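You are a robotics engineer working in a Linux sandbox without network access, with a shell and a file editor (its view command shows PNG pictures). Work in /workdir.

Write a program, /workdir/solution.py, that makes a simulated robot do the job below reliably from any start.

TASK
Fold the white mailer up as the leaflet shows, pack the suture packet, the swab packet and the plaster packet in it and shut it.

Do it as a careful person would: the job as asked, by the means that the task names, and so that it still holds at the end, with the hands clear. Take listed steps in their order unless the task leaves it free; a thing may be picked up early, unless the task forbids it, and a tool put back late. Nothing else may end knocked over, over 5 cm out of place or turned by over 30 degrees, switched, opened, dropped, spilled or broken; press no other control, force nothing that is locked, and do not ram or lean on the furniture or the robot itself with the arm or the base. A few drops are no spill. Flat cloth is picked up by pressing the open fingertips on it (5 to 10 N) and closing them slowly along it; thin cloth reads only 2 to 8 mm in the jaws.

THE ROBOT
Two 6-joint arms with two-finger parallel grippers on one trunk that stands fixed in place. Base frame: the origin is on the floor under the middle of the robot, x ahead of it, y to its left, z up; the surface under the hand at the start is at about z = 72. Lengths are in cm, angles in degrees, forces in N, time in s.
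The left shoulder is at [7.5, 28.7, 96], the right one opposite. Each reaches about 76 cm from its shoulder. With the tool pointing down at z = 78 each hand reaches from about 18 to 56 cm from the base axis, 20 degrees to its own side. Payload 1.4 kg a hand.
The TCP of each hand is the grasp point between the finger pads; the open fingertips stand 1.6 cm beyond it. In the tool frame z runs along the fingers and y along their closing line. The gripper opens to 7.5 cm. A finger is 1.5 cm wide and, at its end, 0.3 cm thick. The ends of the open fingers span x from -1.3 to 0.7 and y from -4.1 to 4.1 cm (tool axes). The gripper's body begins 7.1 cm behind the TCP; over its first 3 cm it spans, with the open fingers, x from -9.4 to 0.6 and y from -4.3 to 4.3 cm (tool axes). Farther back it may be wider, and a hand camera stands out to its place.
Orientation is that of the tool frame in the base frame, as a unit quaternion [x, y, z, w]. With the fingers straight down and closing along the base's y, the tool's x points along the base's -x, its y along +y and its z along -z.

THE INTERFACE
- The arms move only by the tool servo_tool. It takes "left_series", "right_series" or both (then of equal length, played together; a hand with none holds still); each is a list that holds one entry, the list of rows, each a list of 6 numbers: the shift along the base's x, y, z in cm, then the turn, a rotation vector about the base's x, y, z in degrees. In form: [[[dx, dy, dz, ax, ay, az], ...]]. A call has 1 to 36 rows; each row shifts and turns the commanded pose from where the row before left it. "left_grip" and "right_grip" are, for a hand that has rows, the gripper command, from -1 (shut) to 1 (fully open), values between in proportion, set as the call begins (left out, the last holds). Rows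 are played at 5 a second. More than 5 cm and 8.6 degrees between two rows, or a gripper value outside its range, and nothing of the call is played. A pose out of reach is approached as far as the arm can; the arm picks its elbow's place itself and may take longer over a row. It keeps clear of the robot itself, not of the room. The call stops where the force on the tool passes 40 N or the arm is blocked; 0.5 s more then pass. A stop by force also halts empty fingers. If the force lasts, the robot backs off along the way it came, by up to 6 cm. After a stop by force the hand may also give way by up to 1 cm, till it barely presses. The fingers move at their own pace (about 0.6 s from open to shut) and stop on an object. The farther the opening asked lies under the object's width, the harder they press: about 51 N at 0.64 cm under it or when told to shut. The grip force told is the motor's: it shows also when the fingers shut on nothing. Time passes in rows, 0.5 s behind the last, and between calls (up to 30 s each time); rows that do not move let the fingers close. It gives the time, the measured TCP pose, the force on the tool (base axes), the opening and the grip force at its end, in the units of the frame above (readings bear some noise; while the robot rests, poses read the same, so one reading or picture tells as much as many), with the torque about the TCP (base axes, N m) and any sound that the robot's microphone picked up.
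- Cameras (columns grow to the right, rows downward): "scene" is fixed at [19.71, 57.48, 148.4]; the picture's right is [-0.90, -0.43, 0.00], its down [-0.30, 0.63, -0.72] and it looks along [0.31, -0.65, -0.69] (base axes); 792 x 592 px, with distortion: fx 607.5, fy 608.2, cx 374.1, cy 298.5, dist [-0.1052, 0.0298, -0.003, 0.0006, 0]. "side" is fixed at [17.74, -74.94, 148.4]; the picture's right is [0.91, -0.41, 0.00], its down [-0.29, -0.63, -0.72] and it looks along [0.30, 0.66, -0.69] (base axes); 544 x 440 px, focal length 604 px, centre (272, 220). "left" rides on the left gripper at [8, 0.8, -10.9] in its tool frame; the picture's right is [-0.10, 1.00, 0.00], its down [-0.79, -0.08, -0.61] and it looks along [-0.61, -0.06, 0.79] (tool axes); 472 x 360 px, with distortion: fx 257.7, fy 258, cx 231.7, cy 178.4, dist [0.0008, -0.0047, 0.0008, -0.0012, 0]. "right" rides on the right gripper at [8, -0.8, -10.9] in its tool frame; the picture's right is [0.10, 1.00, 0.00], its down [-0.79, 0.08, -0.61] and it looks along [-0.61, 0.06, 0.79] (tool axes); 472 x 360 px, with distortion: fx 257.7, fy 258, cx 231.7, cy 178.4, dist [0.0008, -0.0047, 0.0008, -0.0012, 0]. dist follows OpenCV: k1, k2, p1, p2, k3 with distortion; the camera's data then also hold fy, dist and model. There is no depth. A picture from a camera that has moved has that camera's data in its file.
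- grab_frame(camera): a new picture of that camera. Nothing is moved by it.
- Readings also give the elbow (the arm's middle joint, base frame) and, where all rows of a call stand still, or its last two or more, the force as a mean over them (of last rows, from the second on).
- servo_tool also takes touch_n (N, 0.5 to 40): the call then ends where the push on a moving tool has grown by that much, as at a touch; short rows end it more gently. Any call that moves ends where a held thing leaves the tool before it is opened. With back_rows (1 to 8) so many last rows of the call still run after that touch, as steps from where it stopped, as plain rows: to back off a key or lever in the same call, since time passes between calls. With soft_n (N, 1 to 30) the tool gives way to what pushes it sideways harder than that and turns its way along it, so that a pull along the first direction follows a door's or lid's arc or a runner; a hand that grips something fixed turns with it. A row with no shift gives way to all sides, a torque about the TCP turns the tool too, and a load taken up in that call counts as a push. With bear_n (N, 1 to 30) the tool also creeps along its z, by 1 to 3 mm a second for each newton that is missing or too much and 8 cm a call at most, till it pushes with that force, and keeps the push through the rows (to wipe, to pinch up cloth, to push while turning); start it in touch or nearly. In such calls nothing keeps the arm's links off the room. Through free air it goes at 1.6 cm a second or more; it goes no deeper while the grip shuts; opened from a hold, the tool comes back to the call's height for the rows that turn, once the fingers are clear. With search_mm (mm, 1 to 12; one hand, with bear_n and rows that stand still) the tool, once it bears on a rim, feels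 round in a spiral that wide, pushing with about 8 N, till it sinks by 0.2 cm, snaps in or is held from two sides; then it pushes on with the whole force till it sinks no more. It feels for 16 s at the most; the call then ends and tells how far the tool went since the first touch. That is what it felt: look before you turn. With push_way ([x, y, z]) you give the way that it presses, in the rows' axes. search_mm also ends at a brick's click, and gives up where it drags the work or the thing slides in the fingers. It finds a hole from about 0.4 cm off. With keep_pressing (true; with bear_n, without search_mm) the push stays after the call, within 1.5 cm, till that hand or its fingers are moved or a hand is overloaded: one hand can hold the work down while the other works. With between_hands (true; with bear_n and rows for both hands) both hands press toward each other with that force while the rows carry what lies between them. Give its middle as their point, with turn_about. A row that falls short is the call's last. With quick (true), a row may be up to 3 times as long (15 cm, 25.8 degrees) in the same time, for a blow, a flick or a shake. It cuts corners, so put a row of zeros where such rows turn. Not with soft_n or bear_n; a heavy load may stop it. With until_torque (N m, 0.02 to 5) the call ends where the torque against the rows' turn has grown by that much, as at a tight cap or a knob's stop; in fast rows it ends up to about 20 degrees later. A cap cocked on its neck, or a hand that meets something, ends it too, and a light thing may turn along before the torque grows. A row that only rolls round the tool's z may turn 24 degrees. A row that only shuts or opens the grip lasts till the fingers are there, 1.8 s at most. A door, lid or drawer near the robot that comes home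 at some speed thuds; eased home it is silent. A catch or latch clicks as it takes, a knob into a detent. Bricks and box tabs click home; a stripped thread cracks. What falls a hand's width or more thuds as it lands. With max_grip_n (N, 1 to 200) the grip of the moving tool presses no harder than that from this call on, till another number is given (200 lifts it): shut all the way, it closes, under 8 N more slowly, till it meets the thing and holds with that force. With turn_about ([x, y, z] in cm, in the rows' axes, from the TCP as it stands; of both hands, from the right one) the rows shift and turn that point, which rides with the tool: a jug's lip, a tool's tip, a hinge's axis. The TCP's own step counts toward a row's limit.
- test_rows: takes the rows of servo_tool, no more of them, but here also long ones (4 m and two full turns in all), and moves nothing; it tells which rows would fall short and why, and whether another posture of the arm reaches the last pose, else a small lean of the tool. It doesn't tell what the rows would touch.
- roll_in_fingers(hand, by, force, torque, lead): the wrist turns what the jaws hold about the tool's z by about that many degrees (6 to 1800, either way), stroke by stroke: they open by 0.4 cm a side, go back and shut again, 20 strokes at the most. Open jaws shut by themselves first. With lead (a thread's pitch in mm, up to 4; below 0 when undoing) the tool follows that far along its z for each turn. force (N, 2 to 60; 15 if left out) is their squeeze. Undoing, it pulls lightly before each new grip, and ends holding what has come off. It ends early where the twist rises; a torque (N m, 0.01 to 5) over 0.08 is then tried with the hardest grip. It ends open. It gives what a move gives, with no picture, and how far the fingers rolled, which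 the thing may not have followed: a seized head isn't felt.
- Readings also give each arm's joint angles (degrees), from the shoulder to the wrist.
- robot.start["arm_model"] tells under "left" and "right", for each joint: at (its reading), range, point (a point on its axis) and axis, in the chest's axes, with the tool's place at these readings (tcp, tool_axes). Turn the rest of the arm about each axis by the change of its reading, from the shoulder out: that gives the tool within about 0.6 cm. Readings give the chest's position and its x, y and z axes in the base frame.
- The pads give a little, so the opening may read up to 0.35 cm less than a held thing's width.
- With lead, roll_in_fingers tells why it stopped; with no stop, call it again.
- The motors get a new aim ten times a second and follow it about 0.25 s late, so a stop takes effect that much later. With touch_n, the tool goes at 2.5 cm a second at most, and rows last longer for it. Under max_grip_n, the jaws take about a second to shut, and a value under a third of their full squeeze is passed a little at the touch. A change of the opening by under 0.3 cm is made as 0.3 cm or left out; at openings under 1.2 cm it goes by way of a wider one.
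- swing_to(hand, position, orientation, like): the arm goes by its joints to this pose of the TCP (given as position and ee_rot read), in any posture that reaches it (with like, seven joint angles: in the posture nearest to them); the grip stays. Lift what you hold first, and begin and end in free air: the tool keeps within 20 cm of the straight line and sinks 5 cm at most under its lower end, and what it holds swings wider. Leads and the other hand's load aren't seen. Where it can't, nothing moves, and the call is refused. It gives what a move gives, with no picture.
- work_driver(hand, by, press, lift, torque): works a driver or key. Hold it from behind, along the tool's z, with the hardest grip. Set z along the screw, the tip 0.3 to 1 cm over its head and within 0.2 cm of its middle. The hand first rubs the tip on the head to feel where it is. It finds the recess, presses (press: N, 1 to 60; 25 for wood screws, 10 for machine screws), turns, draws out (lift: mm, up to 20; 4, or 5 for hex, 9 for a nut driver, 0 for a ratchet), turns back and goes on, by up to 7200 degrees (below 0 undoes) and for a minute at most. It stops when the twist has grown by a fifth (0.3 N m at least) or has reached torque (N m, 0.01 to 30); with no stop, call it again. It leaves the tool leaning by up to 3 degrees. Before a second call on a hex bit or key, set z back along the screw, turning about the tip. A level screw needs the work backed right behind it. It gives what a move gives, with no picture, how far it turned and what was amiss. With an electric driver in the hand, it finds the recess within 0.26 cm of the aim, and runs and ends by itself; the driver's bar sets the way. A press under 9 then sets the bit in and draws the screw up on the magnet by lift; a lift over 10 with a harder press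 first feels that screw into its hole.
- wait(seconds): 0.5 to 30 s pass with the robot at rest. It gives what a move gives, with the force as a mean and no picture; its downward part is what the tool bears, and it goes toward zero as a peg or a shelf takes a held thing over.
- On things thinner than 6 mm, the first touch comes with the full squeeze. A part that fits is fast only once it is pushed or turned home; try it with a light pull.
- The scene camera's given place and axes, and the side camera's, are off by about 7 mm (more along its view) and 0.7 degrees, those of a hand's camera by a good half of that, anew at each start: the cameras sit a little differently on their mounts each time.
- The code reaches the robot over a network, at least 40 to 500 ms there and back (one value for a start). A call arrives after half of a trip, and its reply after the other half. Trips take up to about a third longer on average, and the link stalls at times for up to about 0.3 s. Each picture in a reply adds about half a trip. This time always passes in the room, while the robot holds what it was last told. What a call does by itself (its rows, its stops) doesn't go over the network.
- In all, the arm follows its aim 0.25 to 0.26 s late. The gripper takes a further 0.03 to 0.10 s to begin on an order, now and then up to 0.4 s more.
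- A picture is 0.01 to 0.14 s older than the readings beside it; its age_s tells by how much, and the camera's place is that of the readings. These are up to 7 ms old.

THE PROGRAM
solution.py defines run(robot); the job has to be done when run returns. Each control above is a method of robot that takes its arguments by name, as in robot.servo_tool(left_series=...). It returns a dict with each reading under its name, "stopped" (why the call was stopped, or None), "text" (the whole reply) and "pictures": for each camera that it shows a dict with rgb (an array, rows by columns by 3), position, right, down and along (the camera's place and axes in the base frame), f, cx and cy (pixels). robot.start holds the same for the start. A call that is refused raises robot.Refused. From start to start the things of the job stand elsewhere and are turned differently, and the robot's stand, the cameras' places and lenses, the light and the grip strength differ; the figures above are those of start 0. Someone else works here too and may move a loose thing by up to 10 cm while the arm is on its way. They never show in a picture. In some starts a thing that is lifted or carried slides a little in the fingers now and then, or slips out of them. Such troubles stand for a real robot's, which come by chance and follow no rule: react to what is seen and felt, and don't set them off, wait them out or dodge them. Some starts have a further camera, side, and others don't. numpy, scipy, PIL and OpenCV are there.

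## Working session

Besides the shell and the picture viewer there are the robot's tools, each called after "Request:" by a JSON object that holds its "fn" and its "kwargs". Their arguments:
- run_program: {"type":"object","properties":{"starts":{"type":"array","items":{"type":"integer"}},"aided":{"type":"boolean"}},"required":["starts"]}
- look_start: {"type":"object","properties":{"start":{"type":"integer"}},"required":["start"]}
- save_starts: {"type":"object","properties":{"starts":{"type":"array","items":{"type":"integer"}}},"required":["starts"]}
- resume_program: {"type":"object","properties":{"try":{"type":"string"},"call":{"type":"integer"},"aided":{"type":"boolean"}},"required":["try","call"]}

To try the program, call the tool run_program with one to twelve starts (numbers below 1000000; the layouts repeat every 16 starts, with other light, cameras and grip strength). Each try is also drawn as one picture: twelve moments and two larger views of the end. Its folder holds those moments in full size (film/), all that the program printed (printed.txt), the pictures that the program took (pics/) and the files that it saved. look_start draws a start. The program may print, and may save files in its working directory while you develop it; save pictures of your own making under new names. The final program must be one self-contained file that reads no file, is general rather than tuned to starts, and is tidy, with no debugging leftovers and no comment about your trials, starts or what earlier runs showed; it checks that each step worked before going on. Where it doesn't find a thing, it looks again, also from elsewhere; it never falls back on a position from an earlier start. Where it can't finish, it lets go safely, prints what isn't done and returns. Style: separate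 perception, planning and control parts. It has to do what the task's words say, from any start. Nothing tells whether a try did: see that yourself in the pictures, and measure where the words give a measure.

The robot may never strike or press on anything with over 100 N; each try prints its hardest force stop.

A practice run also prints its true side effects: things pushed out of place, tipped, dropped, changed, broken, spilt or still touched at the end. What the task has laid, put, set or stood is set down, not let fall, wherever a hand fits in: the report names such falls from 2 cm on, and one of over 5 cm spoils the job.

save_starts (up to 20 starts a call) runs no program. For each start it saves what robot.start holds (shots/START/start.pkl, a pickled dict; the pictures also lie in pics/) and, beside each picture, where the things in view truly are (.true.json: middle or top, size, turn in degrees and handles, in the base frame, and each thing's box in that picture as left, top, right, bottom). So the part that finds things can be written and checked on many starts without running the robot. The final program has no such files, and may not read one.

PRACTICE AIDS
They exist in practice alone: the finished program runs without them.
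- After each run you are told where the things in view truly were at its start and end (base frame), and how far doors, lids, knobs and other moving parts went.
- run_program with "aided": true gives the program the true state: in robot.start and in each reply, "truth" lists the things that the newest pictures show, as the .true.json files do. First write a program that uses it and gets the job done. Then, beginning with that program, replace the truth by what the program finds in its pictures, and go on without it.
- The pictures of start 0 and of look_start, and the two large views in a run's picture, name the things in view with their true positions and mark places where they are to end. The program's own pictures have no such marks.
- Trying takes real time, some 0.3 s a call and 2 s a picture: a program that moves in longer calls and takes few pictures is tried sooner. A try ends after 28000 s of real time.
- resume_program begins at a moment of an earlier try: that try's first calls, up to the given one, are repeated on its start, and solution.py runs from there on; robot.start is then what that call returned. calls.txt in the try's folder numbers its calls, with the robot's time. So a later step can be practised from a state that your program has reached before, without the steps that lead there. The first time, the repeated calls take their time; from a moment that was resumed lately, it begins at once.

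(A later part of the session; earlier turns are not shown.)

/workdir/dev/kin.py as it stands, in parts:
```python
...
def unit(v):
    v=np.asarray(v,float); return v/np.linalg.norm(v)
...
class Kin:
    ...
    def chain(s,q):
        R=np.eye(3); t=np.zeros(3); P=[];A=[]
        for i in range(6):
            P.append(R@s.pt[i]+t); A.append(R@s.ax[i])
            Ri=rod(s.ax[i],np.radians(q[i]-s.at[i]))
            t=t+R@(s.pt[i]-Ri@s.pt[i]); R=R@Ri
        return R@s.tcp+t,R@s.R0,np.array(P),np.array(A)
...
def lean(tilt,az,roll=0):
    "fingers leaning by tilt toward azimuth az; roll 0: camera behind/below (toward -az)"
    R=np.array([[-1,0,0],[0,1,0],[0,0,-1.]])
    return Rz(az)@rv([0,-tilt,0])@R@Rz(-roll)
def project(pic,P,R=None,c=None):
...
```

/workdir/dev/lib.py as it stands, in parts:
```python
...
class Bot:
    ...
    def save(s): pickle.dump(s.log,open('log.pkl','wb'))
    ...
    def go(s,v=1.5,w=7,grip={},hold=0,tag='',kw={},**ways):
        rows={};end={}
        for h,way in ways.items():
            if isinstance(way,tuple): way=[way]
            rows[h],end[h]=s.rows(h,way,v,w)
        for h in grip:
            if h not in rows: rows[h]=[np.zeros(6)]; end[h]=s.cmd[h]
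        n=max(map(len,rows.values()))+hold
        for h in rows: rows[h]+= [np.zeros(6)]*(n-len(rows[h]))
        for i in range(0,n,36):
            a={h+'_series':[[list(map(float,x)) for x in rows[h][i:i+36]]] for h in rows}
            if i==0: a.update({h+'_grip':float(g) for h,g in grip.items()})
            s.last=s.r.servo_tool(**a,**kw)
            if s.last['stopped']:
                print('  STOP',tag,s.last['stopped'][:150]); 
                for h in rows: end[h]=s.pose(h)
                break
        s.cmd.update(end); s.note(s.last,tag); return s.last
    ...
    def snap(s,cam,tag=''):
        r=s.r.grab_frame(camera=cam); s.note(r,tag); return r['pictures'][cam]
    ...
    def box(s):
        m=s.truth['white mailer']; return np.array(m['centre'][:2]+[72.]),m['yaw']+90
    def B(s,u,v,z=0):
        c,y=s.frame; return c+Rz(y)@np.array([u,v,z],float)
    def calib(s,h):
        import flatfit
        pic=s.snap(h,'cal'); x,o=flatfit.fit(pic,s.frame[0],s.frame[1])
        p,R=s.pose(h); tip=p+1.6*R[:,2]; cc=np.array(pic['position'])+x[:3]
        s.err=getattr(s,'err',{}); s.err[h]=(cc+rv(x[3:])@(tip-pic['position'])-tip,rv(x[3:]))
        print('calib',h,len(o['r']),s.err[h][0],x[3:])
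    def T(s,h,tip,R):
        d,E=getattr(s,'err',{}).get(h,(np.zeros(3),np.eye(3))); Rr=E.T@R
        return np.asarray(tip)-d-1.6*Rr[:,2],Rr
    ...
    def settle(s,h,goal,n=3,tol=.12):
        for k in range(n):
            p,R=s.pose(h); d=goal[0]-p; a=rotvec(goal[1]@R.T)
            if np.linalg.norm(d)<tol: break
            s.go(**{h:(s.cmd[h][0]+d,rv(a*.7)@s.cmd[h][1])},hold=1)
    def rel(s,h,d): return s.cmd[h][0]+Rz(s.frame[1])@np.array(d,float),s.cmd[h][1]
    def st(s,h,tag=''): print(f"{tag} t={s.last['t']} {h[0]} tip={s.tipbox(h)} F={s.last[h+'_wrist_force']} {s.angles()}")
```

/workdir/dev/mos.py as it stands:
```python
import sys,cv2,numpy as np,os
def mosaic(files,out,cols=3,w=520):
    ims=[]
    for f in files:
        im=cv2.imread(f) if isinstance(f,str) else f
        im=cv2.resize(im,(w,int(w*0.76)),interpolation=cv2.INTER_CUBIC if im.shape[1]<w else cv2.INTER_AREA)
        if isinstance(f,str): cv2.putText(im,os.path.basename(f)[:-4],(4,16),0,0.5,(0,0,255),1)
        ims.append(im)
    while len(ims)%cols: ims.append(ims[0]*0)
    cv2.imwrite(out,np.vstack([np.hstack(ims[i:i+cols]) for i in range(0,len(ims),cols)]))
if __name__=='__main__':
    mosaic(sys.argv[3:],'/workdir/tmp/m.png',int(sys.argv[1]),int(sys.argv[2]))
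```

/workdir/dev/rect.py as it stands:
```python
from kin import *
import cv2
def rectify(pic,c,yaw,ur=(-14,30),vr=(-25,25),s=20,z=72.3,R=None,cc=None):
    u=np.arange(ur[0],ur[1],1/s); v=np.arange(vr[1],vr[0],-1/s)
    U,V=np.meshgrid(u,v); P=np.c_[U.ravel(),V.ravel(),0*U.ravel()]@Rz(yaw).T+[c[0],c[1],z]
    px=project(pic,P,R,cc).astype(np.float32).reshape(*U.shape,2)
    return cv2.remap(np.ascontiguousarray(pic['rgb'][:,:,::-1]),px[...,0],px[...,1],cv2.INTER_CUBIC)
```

Request:
{"fn": "run_program", "kwargs": {"starts": [10], "aided": true}}

```text
start 10: the program ran to its end; ended at 52 s after 42 calls; force stops 0; side effects: kit box is still touched; picture: runs/005_start10/film.png
truly, at the start (base frame, cm): white mailer middle [39.2, -7.0, 72.1], turned -89.0 degrees; suture packet middle [35.2, 26.6, 72.8], turned 143.0 degrees; white mailer inside top [39.6, -7.0, 72.3], turned -89.0 degrees; swab packet middle [55.9, 17.0, 72.8], turned -37.0 degrees; plaster packet middle [63.1, -27.2, 72.8], turned -47.0 degrees; white mailer right outer wall middle [39.3, -19.5, 72.1], turned to -0.0 degrees (shut 90.0, open 0.0); white mailer right front ear middle [30.9, -18.5, 72.1], turned to -0.0 degrees (shut 90.0, open 0.0); white mailer right wall top middle [39.3, -23.0, 72.1], turned to 0.0 degrees (shut 90.0, open 0.0); white mailer front wall middle [30.7, -7.1, 72.1], turned to 0.0 degrees (shut 90.0, open 0.0); white mailer right back ear middle [47.7, -18.3, 72.1], turned to 0.0 degrees (shut 90.0, open 0.0); white mailer right inner wall middle [39.4, -26.4, 72.1], turned to 0.0 degrees (shut 90.0, open 0.0); white mailer back wall middle [47.8, -6.9, 72.1], turned to -0.0 degrees (shut 90.0, open 0.0); white mailer right lid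 wing middle [56.2, -17.4, 72.1], turned to 0.0 degrees (shut 90.0, open 0.0); white mailer left front ear middle [30.7, 4.3, 72.1], turned to -0.0 degrees (shut 90.0, open 0.0); white mailer left outer wall middle [39.1, 5.5, 72.1], turned to -0.0 degrees (shut 90.0, open 0.0); white mailer lid middle [56.1, -6.9, 72.1], turned to -0.0 degrees (shut 90.0, open 0.0)
truly, at the end (base frame, cm): white mailer middle [39.2, -7.0, 72.1], turned -89.0 degrees; suture packet middle [35.2, 26.6, 72.8], turned 143.0 degrees; white mailer inside top [39.6, -7.0, 72.3], turned -89.0 degrees; swab packet middle [55.9, 17.0, 72.8], turned -37.0 degrees; plaster packet middle [63.1, -27.2, 72.8], turned -47.0 degrees; white mailer left outer wall middle [39.1, 5.5, 72.1], turned to 0.0 degrees (shut 90.0, open 0.0); white mailer back wall middle [47.8, -7.0, 72.1], turned to -0.0 degrees (shut 90.0, open 0.0); white mailer left back ear middle [47.5, 4.4, 72.1], turned to 0.0 degrees (shut 90.0, open 0.0); white mailer front wall middle [30.7, -7.1, 72.1], turned to 0.0 degrees (shut 90.0, open 0.0); white mailer left wall top middle [39.1, 9.0, 72.1], turned to -0.0 degrees (shut 90.0, open 0.0); white mailer left front ear middle [30.7, 4.3, 72.1], turned to 0.0 degrees (shut 90.0, open 0.0); white mailer right front ear middle [30.9, -18.5, 72.2], turned to 0.0 degrees (shut 90.0, open 0.0); white mailer left inner wall middle [39.0, 12.4, 72.1], turned to -0.0 degrees (shut 90.0, open 0.0); white mailer right outer wall middle [39.3, -19.5, 72.1], turned to -0.0 degrees (shut 90.0, open 0.0); white mailer left lid wing middle [56.1, 3.6, 72.1], turned to 0.0 degrees (shut 90.0, open 0.0); white mailer lid middle [56.1, -6.9, 72.1], turned to -0.0 degrees (shut 90.0, open 0.0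)
truly, parts that move: white mailer right outer wall turns from 90 (shut) to 0 (open) degrees: -0 at the start, -0 to -0 on the way, -0 at the end; white mailer right front ear turns from 90 (shut) to 0 (open) degrees: -0 at the start, -0 to -0 on the way, 0 at the end; white mailer right wall top turns from 90 (shut) to 0 (open) degrees: 0 at the start, 0 to 0 on the way, 0 at the end; white mailer front wall turns from 90 (shut) to 0 (open) degrees: 0 at the start, 0 to 0 on the way, 0 at the end; white mailer right back ear turns from 90 (shut) to 0 (open) degrees: 0 at the start, 0 to 0 on the way, 0 at the end; white mailer right inner wall turns from 90 (shut) to 0 (open) degrees: 0 at the start, 0 to 0 on the way, 0 at the end; white mailer back wall turns from 90 (shut) to 0 (open) degrees: -0 at the start, -0 to -0 on the way, -0 at the end; white mailer right lid wing turns from 90 (shut) to 0 (open) degrees: 0 at the start, 0 to 0 on the way, 0 at the end
calib left 194 [ 0.56  1.45 -0.65] [1.11 3.15 0.86]
 t=23.4 l tip=[1.09 4.98 1.44] F=[0.5, 0.9, 1.5]  box [39.2, -7.0, 72.1] -89.0 t0
hold t=25.0 l tip=[1.   5.04 0.46] F=[-1.0, 3.7, 10.3]  box [39.2, -7.0, 72.1] -89.0 t0
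calib right 98 [-0.32  0.03  0.32] [-1.3  -1.89 -1.41]
 t=31.0 r tip=[-12.32  -4.42   7.75] F=[0.6, 0.6, 2.0]  box [39.2, -7.0, 72.1] -89.0 t0
down t=32.0 r tip=[-12.33  -4.43   7.74] F=[1.2, 0.1, 1.6]  box [39.2, -7.0, 72.1] -89.0 t0
down t=33.0 r tip=[-12.34  -4.43   7.73] F=[0.8, -0.1, 2.0]  box [39.2, -7.0, 72.1] -89.0 t0
down t=34.0 r tip=[-12.36  -4.45   7.71] F=[0.2, -1.4, 1.0]  box [39.2, -7.0, 72.1] -89.0 t0
down t=34.9 r tip=[-12.37  -4.45   7.71] F=[0.2, -0.6, 1.6]  box [39.2, -7.0, 72.1] -89.0 t0
in t=36.1 r tip=[-12.35  -4.64   7.52] F=[-1.3, -1.0, 1.4]  box [39.2, -7.0, 72.1] -89.0 t0
in t=37.3 r tip=[-12.33  -4.68   7.38] F=[-1.6, -2.2, 1.1]  box [39.2, -7.0, 72.1] -89.0 t0
in t=38.2 r tip=[-12.31  -4.67   7.38] F=[-1.4, -1.0, 1.1]  box [39.2, -7.0, 72.1] -89.0 t0
in t=39.4 r tip=[-12.11  -5.03   7.18] F=[-3.3, -2.1, 0.7]  box [39.2, -7.0, 72.1] -89.0 t0
in t=40.6 r tip=[-11.59  -5.07   7.19] F=[-2.2, -1.7, 0.9]  box [39.2, -7.0, 72.1] -89.0 t0
in t=41.8 r tip=[-10.99  -5.08   7.31] F=[-3.1, -1.4, 0.5]  box [39.2, -7.0, 72.1] -89.0 t0
up t=43.4 r tip=[-10.86  -5.     7.39] F=[-2.4, -1.1, -0.2]  box [39.2, -7.0, 72.1] -89.0 t0
up t=44.6 r tip=[-10.75  -4.91   7.54] F=[-1.2, -1.4, -2.2]  box [39.2, -7.0, 72.1] -89.0 t0
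up t=45.8 r tip=[-10.65  -4.99   7.75] F=[0.0, 0.2, -2.9]  box [39.2, -7.0, 72.1] -89.0 t0
up t=47.0 r tip=[-10.42  -5.03   8.19] F=[-1.0, -0.1, -2.8]  box [39.2, -7.0, 72.1] -89.0 t0
up t=48.2 r tip=[-10.24  -4.99   8.45] F=[0.1, 0.4, -2.7]  box [39.2, -7.0, 72.1] -89.0 t0
up t=49.4 r tip=[-9.95 -5.02  8.86] F=[-0.7, 0.1, -2.9]  box [39.2, -7.0, 72.1] -89.0 t0
up t=50.6 r tip=[-9.58 -5.    9.24] F=[-1.8, 1.2, -2.7]  box [39.2, -7.0, 72.1] -89.0 t0
up t=51.8 r tip=[-9.1  -5.    9.63] F=[-0.7, 0.1, -2.5]  box [39.2, -7.0, 72.1] -89.0 t0
```

```bash
cd /workdir; python3 dev/mos.py 3 620 $(ls runs/005_start10/pics/*.png | grep -v 000_ | head -5) runs/005_start10/film/11*
```

```text
(no output)
```

View /workdir/tmp/m.png

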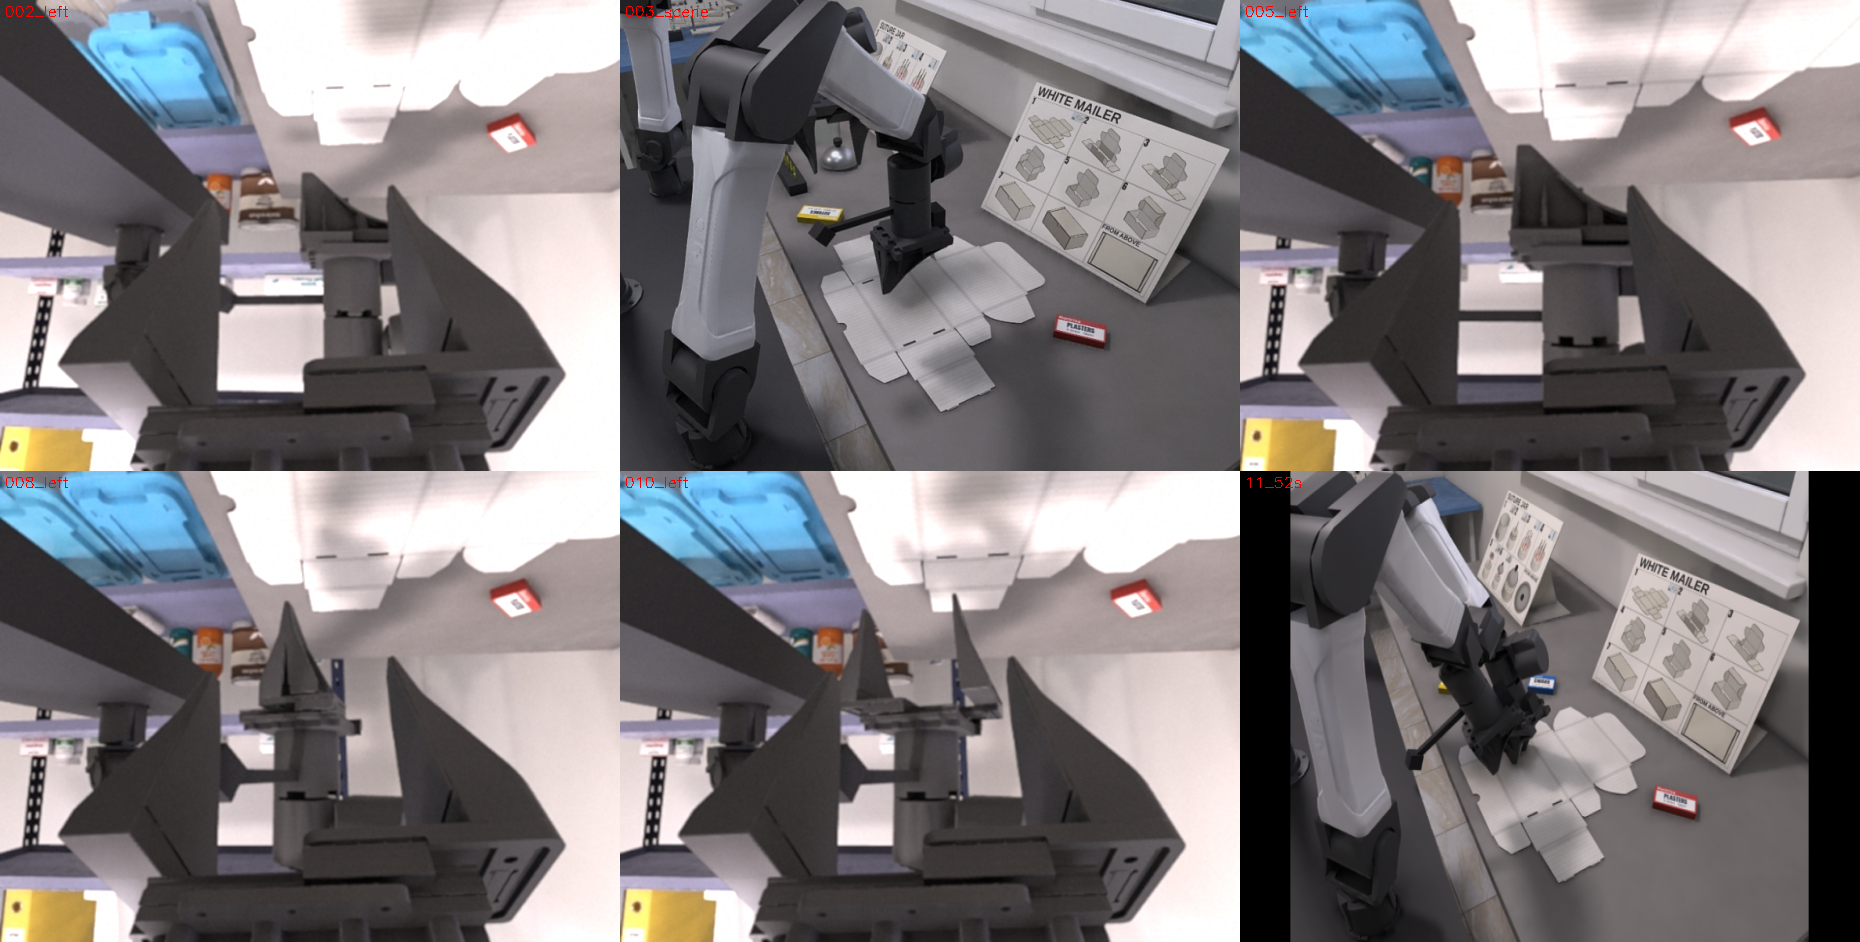

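```bash
cd /workdir; python3 - <<'EOF'
import sys; sys.path.insert(0,'/workdir/dev')
from rect import *
import pickle
np.set_printoptions(precision=1,suppress=True,linewidth=200)
L=pickle.load(open('runs/005_start10/log.pkl','rb'))
seen=set()
for e in L:
    for k,v in e.items():
        if k not in L[0] and 'allow' not in k and 'mean' not in k and k!='taken' and len(seen)<4: print(e.get('t'),k,v,e['read']['right_joint angles'],e['cmd']['right'][0]); seen.add(e.get('t'))
# finger silhouettes rectified in tool planes
ims=[]
for e in L:
    if e['tag']!='grip': continue
    pic=e['pictures']['left']; p=np.array(e['read']['right_position']); R=Rot.from_quat(e['read']['right_ee_rot']).as_matrix()
    d=R.T@(np.array(pic['position'])-p); ax=0 if abs(d[1])>abs(d[0]) else 1
    print(d)
    s=30; a=np.arange(-11,5,1/s) if ax==0 else np.arange(-8,8,1/s); z=np.arange(-14,4,1/s); A,Z=np.meshgrid(a,z)
    P=p+A.reshape(-1,1)*R[:,ax]+Z.reshape(-1,1)*R[:,2]
    px=project(pic,P).astype(np.float32).reshape(*A.shape,2)
    im=cv2.remap(np.ascontiguousarray(pic['rgb'][:,:,::-1]),px[...,0],px[...,1],cv2.INTER_CUBIC)
    im=(255*(im/255.)**.6).astype(np.uint8)
    for i in range(0,im.shape[1],s):
        for j in range(0,im.shape[0],s): cv2.circle(im,(i,j),1,(0,0,255),-1)
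    ims.append(im)
cv2.imwrite('tmp/m.png',np.hstack(ims[:3]))
EOF
```

```text
26.6 right hand out of reach, approached as far as the arm can row 4 (row 4: the arm would meet the robot's body; short by 1.4 cm and 2.0 degrees) [46.4, 5.5, 0.0, 142.2, 13.6, 107.6, 43.0] [ 26.5 -11.1  79.4]
28.1 right hand out of reach, approached as far as the arm can row 1 (row 1: the arm would meet the robot's body; short by 1.3 cm and 1.0 degrees) [46.4, 5.5, 0.0, 142.2, 13.3, 107.8, 43.2] [ 25.4 -11.2  74.1]
29.1 right hand out of reach, approached as far as the arm can row 1 (row 1: the arm would meet the robot's body; short by 1.3 cm and 0.0 degrees) [46.4, 5.5, 0.0, 142.3, 13.3, 107.9, 43.2] [ 24.1 -10.8  67.3]
30.1 right hand out of reach, approached as far as the arm can row 1 (row 1: the arm would meet the robot's body; short by 1.4 cm and 0.0 degrees) [46.4, 5.5, 0.0, 142.3, 13.3, 107.9, 43.2] [ 22.9 -10.5  60.6]
[ -1.3  33.3 -14.8]
[ -2.7  25.2 -10.7]
[ 23.2   8.6 -11.7]
[ 23.3   8.3 -11.7]
```

View /workdir/tmp/m.png

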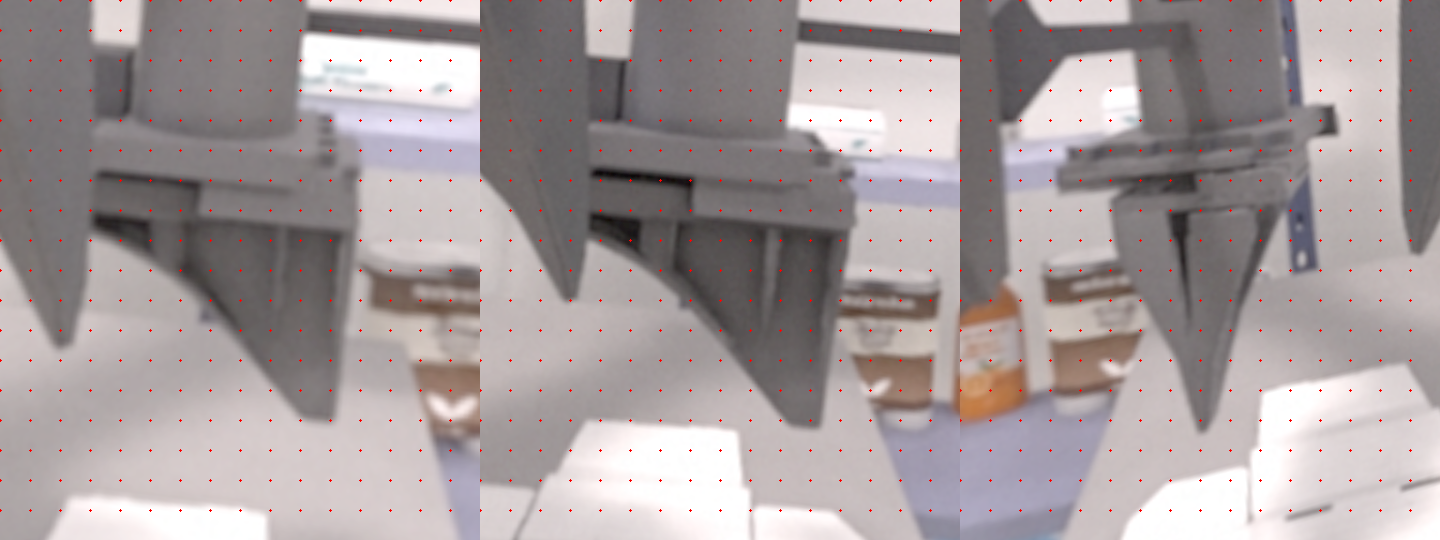

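```bash
cd /workdir; cat >> dev/kin.py <<'EOF'
def ray(pic,px):
    import cv2
    K=np.array([[pic['f'],0,pic['cx']],[0,pic.get('fy',pic['f']),pic['cy']],[0,0,1]])
    x=cv2.undistortPoints(np.array(px,float).reshape(-1,1,2),K,np.array(pic.get('dist',np.zeros(5)),float)).reshape(-1,2)
    d=np.c_[x,np.ones(len(x))]@np.array([pic['right'],pic['down'],pic['along']])
    return d/np.linalg.norm(d,axis=1)[:,None]
def triang(obs):
    A=np.zeros((3,3));b=np.zeros(3)
    for pic,px in obs:
        d=ray(pic,px)[0];M=np.eye(3)-np.outer(d,d);A+=M;b+=M@pic['position']
    return np.linalg.solve(A,b)
EOF
python3 - <<'EOF'
import sys; sys.path.insert(0,'/workdir/dev')
from kin import *
import pickle
np.set_printoptions(precision=1,suppress=True,linewidth=200)
P={i:pickle.load(open(f'shots/{i}/start.pkl','rb'))['pictures']['scene'] for i in range(16)}
print('front top',triang([(P[5],(505,440)),(P[3],(513,520)),(P[15],(377,502))]))
print('back top',triang([(P[5],(699,479)),(P[3],(676,545))]))
print('front bottom',triang([(P[5],(502,474)),(P[15],(376,543))]))
print('right end front top',triang([(P[6],(383,483)),(P[7],(417,509)),(P[4],(257,481))]))
def onz(p,px,z): d=ray(p,px)[0]; return p['position']+d*(z-p['position'][2])/d[2]
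for i,pts in [(0,[(155,358),(300,231),(391,590),(470,400),(261,142)]),(1,[(180,303),(265,166),(235,78),(520,152)]),(2,[(515,568),(120,500)]),(3,[(201,319),(305,188),(470,200)]),(4,[(401,192),(516,303),(709,418),(200,220)]),(5,[(178,358),(287,230),(545,230)]),(6,[(470,194),(672,291),(300,360)]),(7,[(437,240),(603,346),(400,540)]),(12,[(429,178),(568,307),(300,470)]),(13,[(317,507),(303,158)]),(14,[(170,383),(291,205),(589,147)]),(15,[(86,325),(360,580)])]:
    print(i,[onz(P[i],p,72)[:2] for p in pts])
print('leaf top',triang([(P[0],(228,97)),(P[0],(228,97))]) if 0 else '')
EOF
python3 - <<'EOF'
import re
s=open('/workdir/dev/lib.py').read()
s=s.replace("            if s.last['stopped']:","""            for k,val in s.last.items():
                if 'out of reach' in k: print('  REACH',tag,k[:5],val); raise SystemExit
            if s.last['stopped']:""")
open('/workdir/dev/lib.py','w').write(s)
EOF
cat > solution.py <<'EOF'
import sys; sys.path.insert(0,'/workdir/dev')
from lib import *
np.set_printoptions(precision=2,suppress=True,linewidth=200)
def run(robot):
    b=Bot(robot); b.frame=(np.array([39.2,-7,72.]),0.6)
    try:
        RR=lean(8,0,80)
        b.go(right=b.T('right',b.B(-12,-6,8),RR),grip={'right':-1},v=3,hold=2); b.calib('right')
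        RL=lean(25,-70,0)
        b.go(left=b.T('left',b.B(2,5,6),RL),grip={'left':0},v=3,hold=2); b.calib('left')
        g=b.T('left',b.B(2,5,1.5),RL); b.go(left=g,hold=1); b.settle('left',g)
        b.go(left=b.rel('left',[0,0,-2.5]),hold=2); b.st('left','hold')
        g=b.T('right',b.B(-13.2,-6,1.0),RR); b.go(right=g,hold=1); b.settle('right',g); b.st('right')
        for k in range(3):
            b.go(right=b.rel('right',[0,0,-.4]),hold=1); b.st('right','down')
        for k in range(4):
            b.go(right=b.rel('right',[.55,0,0]),hold=1); b.st('right','in')
        b.snap('right')
        for k in range(10):
            b.go(right=b.rel('right',[.05*k,0,.45]),hold=1); b.st('right','up')
        b.snap('right')
    except SystemExit: pass
    finally: b.save()
EOF
```

```text
front top [15.9 42.4 86.1]
back top [-6.9 43.3 88.5]
front bottom [16.3 42.3 79.2]
right end front top [ 15.8 -43.7  87.4]
0 [array([80.4, 14.5]), array([ 75.8, -25.5]), array([29.6, 31.8]), array([30.4,  0.1]), array([103.1, -52.7])]
1 [array([77.6, 10.3]), array([ 79.8, -30.4]), array([104.6, -59.5]), array([ 24.3, -57. ])]
2 [array([ 74.8, -15.6]), array([ 24.8, -48. ])]
3 [array([78.4,  7. ]), array([ 66.1, -36.1]), array([ 24.2, -38.5])]
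4 [array([66.6, 20.7]), array([ 74.6, -20.7]), array([ 93.9, -58. ]), array([17.7, 30. ])]
5 [array([76.8, 25.6]), array([ 75.9, -21.7]), array([ 20.3, -39.5])]
6 [array([83.7,  1.9]), array([ 84.1, -41.2]), array([ 30.1, -12.5])]
7 [array([68.5,  9. ]), array([ 67.9, -33.4]), array([ 17.7, -39. ])]
12 [array([79.5, 14.9]), array([ 76.5, -26.2]), array([ 28.2, -30.2])]
13 [array([67.7, 15.9]), array([ 24.7, -50.9])]
14 [array([69. , 21.6]), array([ 67.9, -20.2]), array([ 19.5, -54. ])]
15 [array([71.8, 31.3]), array([17.1, 43.6])]
leaf top 
```

Request:
{"fn": "run_program", "kwargs": {"starts": [10], "aided": true}}

```text
start 10: the program ran to its end; ended at 6 s after 3 calls; force stops 0; side effects: none; picture: runs/006_start10/film.png
truly, at the start (base frame, cm): white mailer middle [39.2, -7.0, 72.1], turned -89.0 degrees; suture packet middle [35.2, 26.6, 72.8], turned 143.0 degrees; white mailer inside top [39.6, -7.0, 72.3], turned -89.0 degrees; swab packet middle [55.9, 17.0, 72.8], turned -37.0 degrees; plaster packet middle [63.1, -27.2, 72.8], turned -47.0 degrees; white mailer right outer wall middle [39.3, -19.5, 72.1], turned to -0.0 degrees (shut 90.0, open 0.0); white mailer right front ear middle [30.9, -18.5, 72.1], turned to -0.0 degrees (shut 90.0, open 0.0); white mailer right wall top middle [39.3, -23.0, 72.1], turned to 0.0 degrees (shut 90.0, open 0.0); white mailer front wall middle [30.7, -7.1, 72.1], turned to 0.0 degrees (shut 90.0, open 0.0); white mailer right back ear middle [47.7, -18.3, 72.1], turned to 0.0 degrees (shut 90.0, open 0.0); white mailer right inner wall middle [39.4, -26.4, 72.1], turned to 0.0 degrees (shut 90.0, open 0.0); white mailer back wall middle [47.8, -6.9, 72.1], turned to -0.0 degrees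 (shut 90.0, open 0.0); white mailer right lid wing middle [56.2, -17.4, 72.1], turned to 0.0 degrees (shut 90.0, open 0.0); white mailer left front ear middle [30.7, 4.3, 72.1], turned to -0.0 degrees (shut 90.0, open 0.0); white mailer left outer wall middle [39.1, 5.5, 72.1], turned to -0.0 degrees (shut 90.0, open 0.0); white mailer lid middle [56.1, -6.9, 72.1], turned to -0.0 degrees (shut 90.0, open 0.0)
truly, at the end (base frame, cm): white mailer middle [39.2, -7.0, 72.1], turned -89.0 degrees; suture packet middle [35.2, 26.6, 72.8], turned 143.0 degrees; white mailer inside top [39.6, -7.0, 72.3], turned -89.0 degrees; swab packet middle [55.9, 17.0, 72.8], turned -37.0 degrees; plaster packet middle [63.1, -27.2, 72.8], turned -47.0 degrees; white mailer right front ear middle [30.9, -18.5, 72.1], turned to -0.0 degrees (shut 90.0, open 0.0); white mailer front wall middle [30.7, -7.1, 72.1], turned to 0.0 degrees (shut 90.0, open 0.0); white mailer right outer wall middle [39.3, -19.5, 72.1], turned to -0.0 degrees (shut 90.0, open 0.0); white mailer right wall top middle [39.3, -23.0, 72.1], turned to 0.0 degrees (shut 90.0, open 0.0); white mailer right inner wall middle [39.4, -26.4, 72.1], turned to 0.0 degrees (shut 90.0, open 0.0); white mailer left front ear middle [30.7, 4.3, 72.1], turned to -0.0 degrees (shut 90.0, open 0.0); white mailer right back ear middle [47.7, -18.3, 72.1], turned to 0.0 degrees (shut 90.0, open 0.0); white mailer back wall middle [47.8, -6.9, 72.1], turned to -0.0 degrees (shut 90.0, open 0.0); white mailer left wall top middle [39.0, 9.0, 72.1], turned to 0.0 degrees (shut 90.0, open 0.0); white mailer left outer wall middle [39.1, 5.5, 72.1], turned to -0.0 degrees (shut 90.0, open 0.0); white mailer left inner wall middle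 [39.0, 12.4, 72.1], turned to 0.0 degrees (shut 90.0, open 0.0)
truly, parts that move: white mailer right outer wall turns from 90 (shut) to 0 (open) degrees: -0 at the start, -0 to -0 on the way, -0 at the end; white mailer right front ear turns from 90 (shut) to 0 (open) degrees: -0 at the start, -0 to -0 on the way, -0 at the end; white mailer right wall top turns from 90 (shut) to 0 (open) degrees: 0 at the start, 0 to 0 on the way, 0 at the end; white mailer front wall turns from 90 (shut) to 0 (open) degrees: 0 at the start, 0 to 0 on the way, 0 at the end; white mailer right back ear turns from 90 (shut) to 0 (open) degrees: 0 at the start, 0 to 0 on the way, 0 at the end; white mailer right inner wall turns from 90 (shut) to 0 (open) degrees: 0 at the start, 0 to 0 on the way, 0 at the end; white mailer back wall turns from 90 (shut) to 0 (open) degrees: -0 at the start, -0 to -0 on the way, -0 at the end; white mailer right lid wing turns from 90 (shut) to 0 (open) degrees: 0 at the start, 0 to 0 on the way, 0 at the end
calib right 111 [ 0.01 -0.87  0.35] [-0.71 -1.33 -0.45]
  REACH  left  row 4 (row 4: the arm would meet the other arm; short by 2.1 cm and 6.0 degrees)
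```

```bash
cd /workdir; python3 - <<'EOF'
s=open('solution.py').read()
a=s.index("        RR=lean(8"); b=s.index("        g=b.T('right',b.B(-13.2")
s=s[:a]+"""        RR=lean(8,0,80); RL=lean(25,-70,0)
        b.go(right=([27,-25,86],RR),left=b.T('left',b.B(2,5,6),RL),grip={'left':0,'right':-1},v=3,hold=2); b.calib('left')
        g=b.T('left',b.B(2,5,1.5),RL); b.go(left=g,hold=1); b.settle('left',g)
        b.go(left=b.rel('left',[0,0,-2.5]),hold=2); b.st('left','hold')
        b.go(right=b.T('right',b.B(-12,-6,8),RR),v=3,hold=2); b.calib('right')
"""+s[b:]
open('solution.py','w').write(s)
EOF
```

```text
(no output)
```

Request:
{"fn": "run_program", "kwargs": {"starts": [10], "aided": true}}

```text
start 10: the program ran to its end; ended at 36 s after 28 calls; force stops 0; side effects: kit box is still touched; picture: runs/007_start10/film.png
truly, at the start (base frame, cm): white mailer middle [39.2, -7.0, 72.1], turned -89.0 degrees; suture packet middle [35.2, 26.6, 72.8], turned 143.0 degrees; white mailer inside top [39.6, -7.0, 72.3], turned -89.0 degrees; swab packet middle [55.9, 17.0, 72.8], turned -37.0 degrees; plaster packet middle [63.1, -27.2, 72.8], turned -47.0 degrees; white mailer right outer wall middle [39.3, -19.5, 72.1], turned to -0.0 degrees (shut 90.0, open 0.0); white mailer right front ear middle [30.9, -18.5, 72.1], turned to -0.0 degrees (shut 90.0, open 0.0); white mailer right wall top middle [39.3, -23.0, 72.1], turned to 0.0 degrees (shut 90.0, open 0.0); white mailer front wall middle [30.7, -7.1, 72.1], turned to 0.0 degrees (shut 90.0, open 0.0); white mailer right back ear middle [47.7, -18.3, 72.1], turned to 0.0 degrees (shut 90.0, open 0.0); white mailer right inner wall middle [39.4, -26.4, 72.1], turned to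 0.0 degrees (shut 90.0, open 0.0); white mailer back wall middle [47.8, -6.9, 72.1], turned to -0.0 degrees (shut 90.0, open 0.0); white mailer right lid wing middle [56.2, -17.4, 72.1], turned to 0.0 degrees (shut 90.0, open 0.0); white mailer left front ear middle [30.7, 4.3, 72.1], turned to -0.0 degrees (shut 90.0, open 0.0); white mailer left outer wall middle [39.1, 5.5, 72.1], turned to -0.0 degrees (shut 90.0, open 0.0); white mailer lid middle [56.1, -6.9, 72.1], turned to -0.0 degrees (shut 90.0, open 0.0)
truly, at the end (base frame, cm): white mailer middle [39.2, -7.0, 72.1], turned -89.0 degrees; suture packet middle [35.2, 26.6, 72.8], turned 143.0 degrees; white mailer inside top [39.6, -7.0, 72.3], turned -89.0 degrees; swab packet middle [55.9, 17.0, 72.8], turned -37.0 degrees; plaster packet middle [63.1, -27.2, 72.8], turned -47.0 degrees; white mailer right front ear middle [30.9, -18.5, 72.2], turned to 0.0 degrees (shut 90.0, open 0.0); white mailer front wall middle [30.7, -7.1, 72.1], turned to 0.0 degrees (shut 90.0, open 0.0); white mailer left outer wall middle [39.1, 5.5, 72.1], turned to 0.0 degrees (shut 90.0, open 0.0); white mailer left back ear middle [47.5, 4.4, 72.1], turned to 0.0 degrees (shut 90.0, open 0.0); white mailer back wall middle [47.8, -7.0, 72.1], turned to 0.0 degrees (shut 90.0, open 0.0); white mailer left wall top middle [39.1, 9.0, 72.1], turned to -0.0 degrees (shut 90.0, open 0.0); white mailer left front ear middle [30.7, 4.3, 72.1], turned to 0.0 degrees (shut 90.0, open 0.0); white mailer right outer wall middle [39.3, -19.5, 72.1], turned to -0.0 degrees (shut 90.0, open 0.0); white mailer left inner wall middle [39.0, 12.4, 72.1], turned to -0.0 degrees (shut 90.0, open 0.0); white mailer right wall top middle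 [39.3, -23.0, 72.1], turned to -0.0 degrees (shut 90.0, open 0.0); white mailer left lid wing middle [56.1, 3.6, 72.1], turned to 0.0 degrees (shut 90.0, open 0.0)
truly, parts that move: white mailer right outer wall turns from 90 (shut) to 0 (open) degrees: -0 at the start, -0 to -0 on the way, -0 at the end; white mailer right front ear turns from 90 (shut) to 0 (open) degrees: -0 at the start, -0 to -0 on the way, 0 at the end; white mailer right wall top turns from 90 (shut) to 0 (open) degrees: 0 at the start, 0 to 0 on the way, -0 at the end; white mailer front wall turns from 90 (shut) to 0 (open) degrees: 0 at the start, 0 to 0 on the way, 0 at the end; white mailer right back ear turns from 90 (shut) to 0 (open) degrees: 0 at the start, 0 to 0 on the way, 0 at the end; white mailer right inner wall turns from 90 (shut) to 0 (open) degrees: 0 at the start, 0 to 0 on the way, 0 at the end; white mailer back wall turns from 90 (shut) to 0 (open) degrees: -0 at the start, -0 to -0 on the way, 0 at the end; white mailer right lid wing turns from 90 (shut) to 0 (open) degrees: 0 at the start, 0 to 0 on the way, 0 at the end
calib left 167 [ 0.36  1.2  -0.56] [1.61 3.43 0.69]
hold t=10.9 l tip=[2.02 5.   0.5 ] F=[-1.1, 2.7, 10.0]  box [39.2, -7.0, 72.1] -89.0 t0
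calib right 64 [ 0.01 -0.9   0.42] [-0.64 -1.23 -0.34]
 t=19.5 r tip=[-13.14  -5.85   0.96] F=[0.5, -0.5, 0.9]  box [39.2, -7.0, 72.1] -89.0 t0
down t=20.7 r tip=[-13.38  -6.08   0.59] F=[0.5, 0.2, 1.5]  box [39.2, -7.0, 72.1] -89.0 t0
down t=21.9 r tip=[-13.46  -6.16   0.36] F=[0.4, -0.3, 4.8]  box [39.2, -7.0, 72.1] -89.0 t0
down t=23.1 r tip=[-13.46  -6.17   0.34] F=[-0.1, -1.0, 8.4]  box [39.2, -7.0, 72.1] -89.0 t0
in t=24.3 r tip=[-13.35  -6.28   0.31] F=[-3.4, -1.5, 10.4]  box [39.2, -7.0, 72.1] -89.0 t0
in t=25.4 r tip=[-13.32  -6.3    0.31] F=[-5.1, -1.1, 10.2]  box [39.2, -7.0, 72.1] -89.0 t0
in t=26.6 r tip=[-13.26  -6.33   0.34] F=[-4.8, -0.4, 12.6]  box [39.2, -7.0, 72.1] -89.0 t0
in t=27.8 r tip=[-13.25  -6.32   0.33] F=[-6.7, 0.3, 12.9]  box [39.2, -7.0, 72.1] -89.0 t0
up t=29.4 r tip=[-13.24  -6.32   0.35] F=[-6.2, 0.9, 9.2]  box [39.2, -7.0, 72.1] -89.0 t0
up t=30.6 r tip=[-13.24  -6.32   0.38] F=[-4.7, 2.2, 6.2]  box [39.2, -7.0, 72.1] -89.0 t0
up t=31.7 r tip=[-13.23  -6.36   0.41] F=[-4.0, 2.1, 2.1]  box [39.2, -7.0, 72.1] -89.0 t0
up t=32.9 r tip=[-12.43  -6.72   0.55] F=[-0.7, -0.9, -0.4]  box [39.2, -7.0, 72.1] -89.0 t0
up t=34.1 r tip=[-12.16  -6.58   0.76] F=[-1.0, -0.3, -2.4]  box [39.2, -7.0, 72.1] -89.0 t0
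up t=35.2 r tip=[-12.    -6.65   0.99] F=[-0.6, 1.5, -2.1]  box [39.2, -7.0, 72.1] -89.0 t0
  REACH  right row 1 (row 1: the arm would meet the other arm; short by 0.5 cm and 0.0 degrees)
```

```bash
cd /workdir
cat > dev/geo.py <<'EOF'
from kin import *
import cv2
from scipy.spatial import ConvexHull
def boxv(x,y,z): return np.array([[a,b,c] for a in x for b in y for c in z],float)
def cyl(a,b,r,n=12):
    a=np.array(a,float);b=np.array(b,float);d=unit(b-a);u=unit(np.cross(d,[.3,.5,.8]));v=np.cross(d,u)
    ring=np.array([r*(u*np.cos(t)+v*np.sin(t)) for t in np.arange(n)*2*np.pi/n]); return np.vstack([a+ring,b+ring])
def finger(sg,op):
    lev=[(1.6,-.85,.25,.24),(0,-2.2,.3,.6),(-2.7,-4.5,.45,1.5),(-5.2,-9.2,.6,2.35),(-7.1,-9.4,.6,2.35)]
    out=[]
    for a,b in zip(lev[:-1],lev[1:]):
        out.append(np.vstack([boxv(l[1:3],[sg*op/2,sg*(op/2+l[3])],[l[0]]) for l in (a,b)]))
    return out
def hand_parts(side,op):
    cy=.8 if side=='left' else -.8
    P={}
    for sg,n in((1,'fa'),(-1,'fb')):
        for i,v in enumerate(finger(sg,op)): P[f'{n}{i}']=v
    P['plate']=boxv([-9.4,.6],[-4.3,4.3],[-7.1,-8.6])
    P['motor']=cyl([-4.4,0,-8.6],[-4.4,0,-19.2],2.9)
    P['crank']=boxv([-9.2,-7],[-1.8,1.8],[-8.6,-12.3])
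    P['bar']=boxv([-2,8.5],[cy-.6,cy+.6],[-11.5,-12.7])
    a=np.array([-.61,0,.79]);d=np.array([-.79,0,-.61])
    P['cam']=np.array([[8,cy,-10.9]+a*i+d*j+np.array([0,k,0]) for i in(0,-2.4) for j in(-1.3,1.3) for k in(-1.3,1.3)])
    return P
def arm_parts(kin,side,q,op):
    p,R,P,A=kin.chain(q); out={k:v@R.T+p for k,v in hand_parts(side,op).items()}
    y=A[3]; zt=np.cross(A[4],y); zt*=np.sign(zt@R[:,2]); x=np.cross(y,zt); x*=np.sign(x@(P[4]-P[3]))
    j5=P[3]+7.4*zt
    out['j5']=cyl(j5+x*3.2,j5+x*9.2,2.9)
    out['l4']=np.array([P[3]+x*i+y*j+zt*k for i,k in((0,-2),(7.5,1),(7.5,5),(0,2.5)) for j in(-3,3)])
    out['j4']=cyl(P[3]-3.3*y,P[3]+3.3*y,3.0)
    f=unit(P[3]-P[2]); n=np.cross(f,y); n*=np.sign(n[2]+1e-6) 
    ff=unit(24.5*f-6*n); nn=unit(6*f+24.5*n)
    out['fore']=cyl(P[2]+6*nn,P[3],3.0); out['elbow']=np.vstack([cyl(P[2]-4.5*y,P[2]+4.5*y,3.5),cyl(P[2]+6*nn+2*ff-4.5*y,P[2]+6*nn+2*ff+4.5*y,3)])
    out['upper']=cyl(P[1],P[2],3.0)
    return out
BEAM=boxv([-7,16],[-43,43],[79.5,87])
def draw(pic,parts,im=None,wire=False,M=None,c=None):
    "parts: list of (verts,colour)"
    im=pic['rgb'][:,:,::-1].copy() if im is None else im
    c0=np.array(pic['position']) if c is None else c
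    if wire:
        for v,col in parts:
            if ((v-c0)@np.array(pic['along'])).min()<1: continue
            cv2.polylines(im,[cv2.convexHull(np.int32(project(pic,v,M,c)*16))],True,col,1,16,4)
        return im
    H,W=im.shape[:2]; Z=np.zeros((H,W),np.float32); pic=dict(pic,dist=np.zeros(5))
    for v,col in parts:
        d=(v-c0)@np.array(pic['along'])
        if d.min()<1: continue
        px=project(pic,v); h=ConvexHull(v,qhull_options='QJ')
        for t,eq in zip(h.simplices,h.equations):
            if eq[:3]@c0+eq[3]<0: continue
            a=px[t]; x0,y0=np.maximum(np.floor(a.min(0)).astype(int),0); x1,y1=np.minimum(np.ceil(a.max(0)).astype(int)+1,[W,H])
            A=np.c_[a,np.ones(3)]
            if x1<=x0 or y1<=y0 or abs(np.linalg.det(A))<.5: continue
            m=np.zeros((y1-y0,x1-x0),np.uint8); cv2.fillConvexPoly(m,np.int32((a-[x0,y0])*16),1,8,4)
            k=np.linalg.solve(A,1/d[t]); z=np.clip(k[0]*np.arange(x0,x1)[None]+k[1]*np.arange(y0,y1)[:,None]+k[2],(1/d[t]).min(),(1/d[t]).max())
            m=(m>0)&(z>Z[y0:y1,x0:x1]); Z[y0:y1,x0:x1][m]=z[m]
            im[y0:y1,x0:x1][m]=np.array(col)*(.62+.38*eq[:3]@unit([-.35,.45,.82]))
    return im
def vcam(pos,at,f=700,W=520,H=400):
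    a=unit(np.array(at,float)-pos); r=unit(np.cross(a,[0,0,1])); return dict(position=np.array(pos,float),along=a,right=r,down=np.cross(a,r),f=f,cx=W/2,cy=H/2,rgb=np.full((H,W,3),90,np.uint8))
EOF
python3 - <<'EOF'
import sys; sys.path.insert(0,'/workdir/dev')
from geo import *
import pickle
from mos import mosaic
ims=[]
for i,box in((4,(60,60,480,400)),(12,(0,0,450,340)),(2,(60,0,600,380)),(14,(230,0,700,360))):
    s=pickle.load(open(f'shots/{i}/start.pkl','rb')); pic=s['pictures']['scene']
    parts=[(BEAM,(0,255,255))]
    for h in('left','right'):
        parts+=[(v,(0,0,255) if h=='left' else (0,255,0)) for v in arm_parts(Kin(s,h),h,np.array(s[h+'_joint angles'])[J],7.5).values()]
    im=(255*(pic['rgb'][:,:,::-1]/255.)**.6).astype(np.uint8).copy()
    ims.append(draw(pic,parts,im,wire=True)[box[1]:box[3],box[0]:box[2]])
mosaic(ims,'tmp/m.png',2,700)
EOF
```

```text
(no output)
```

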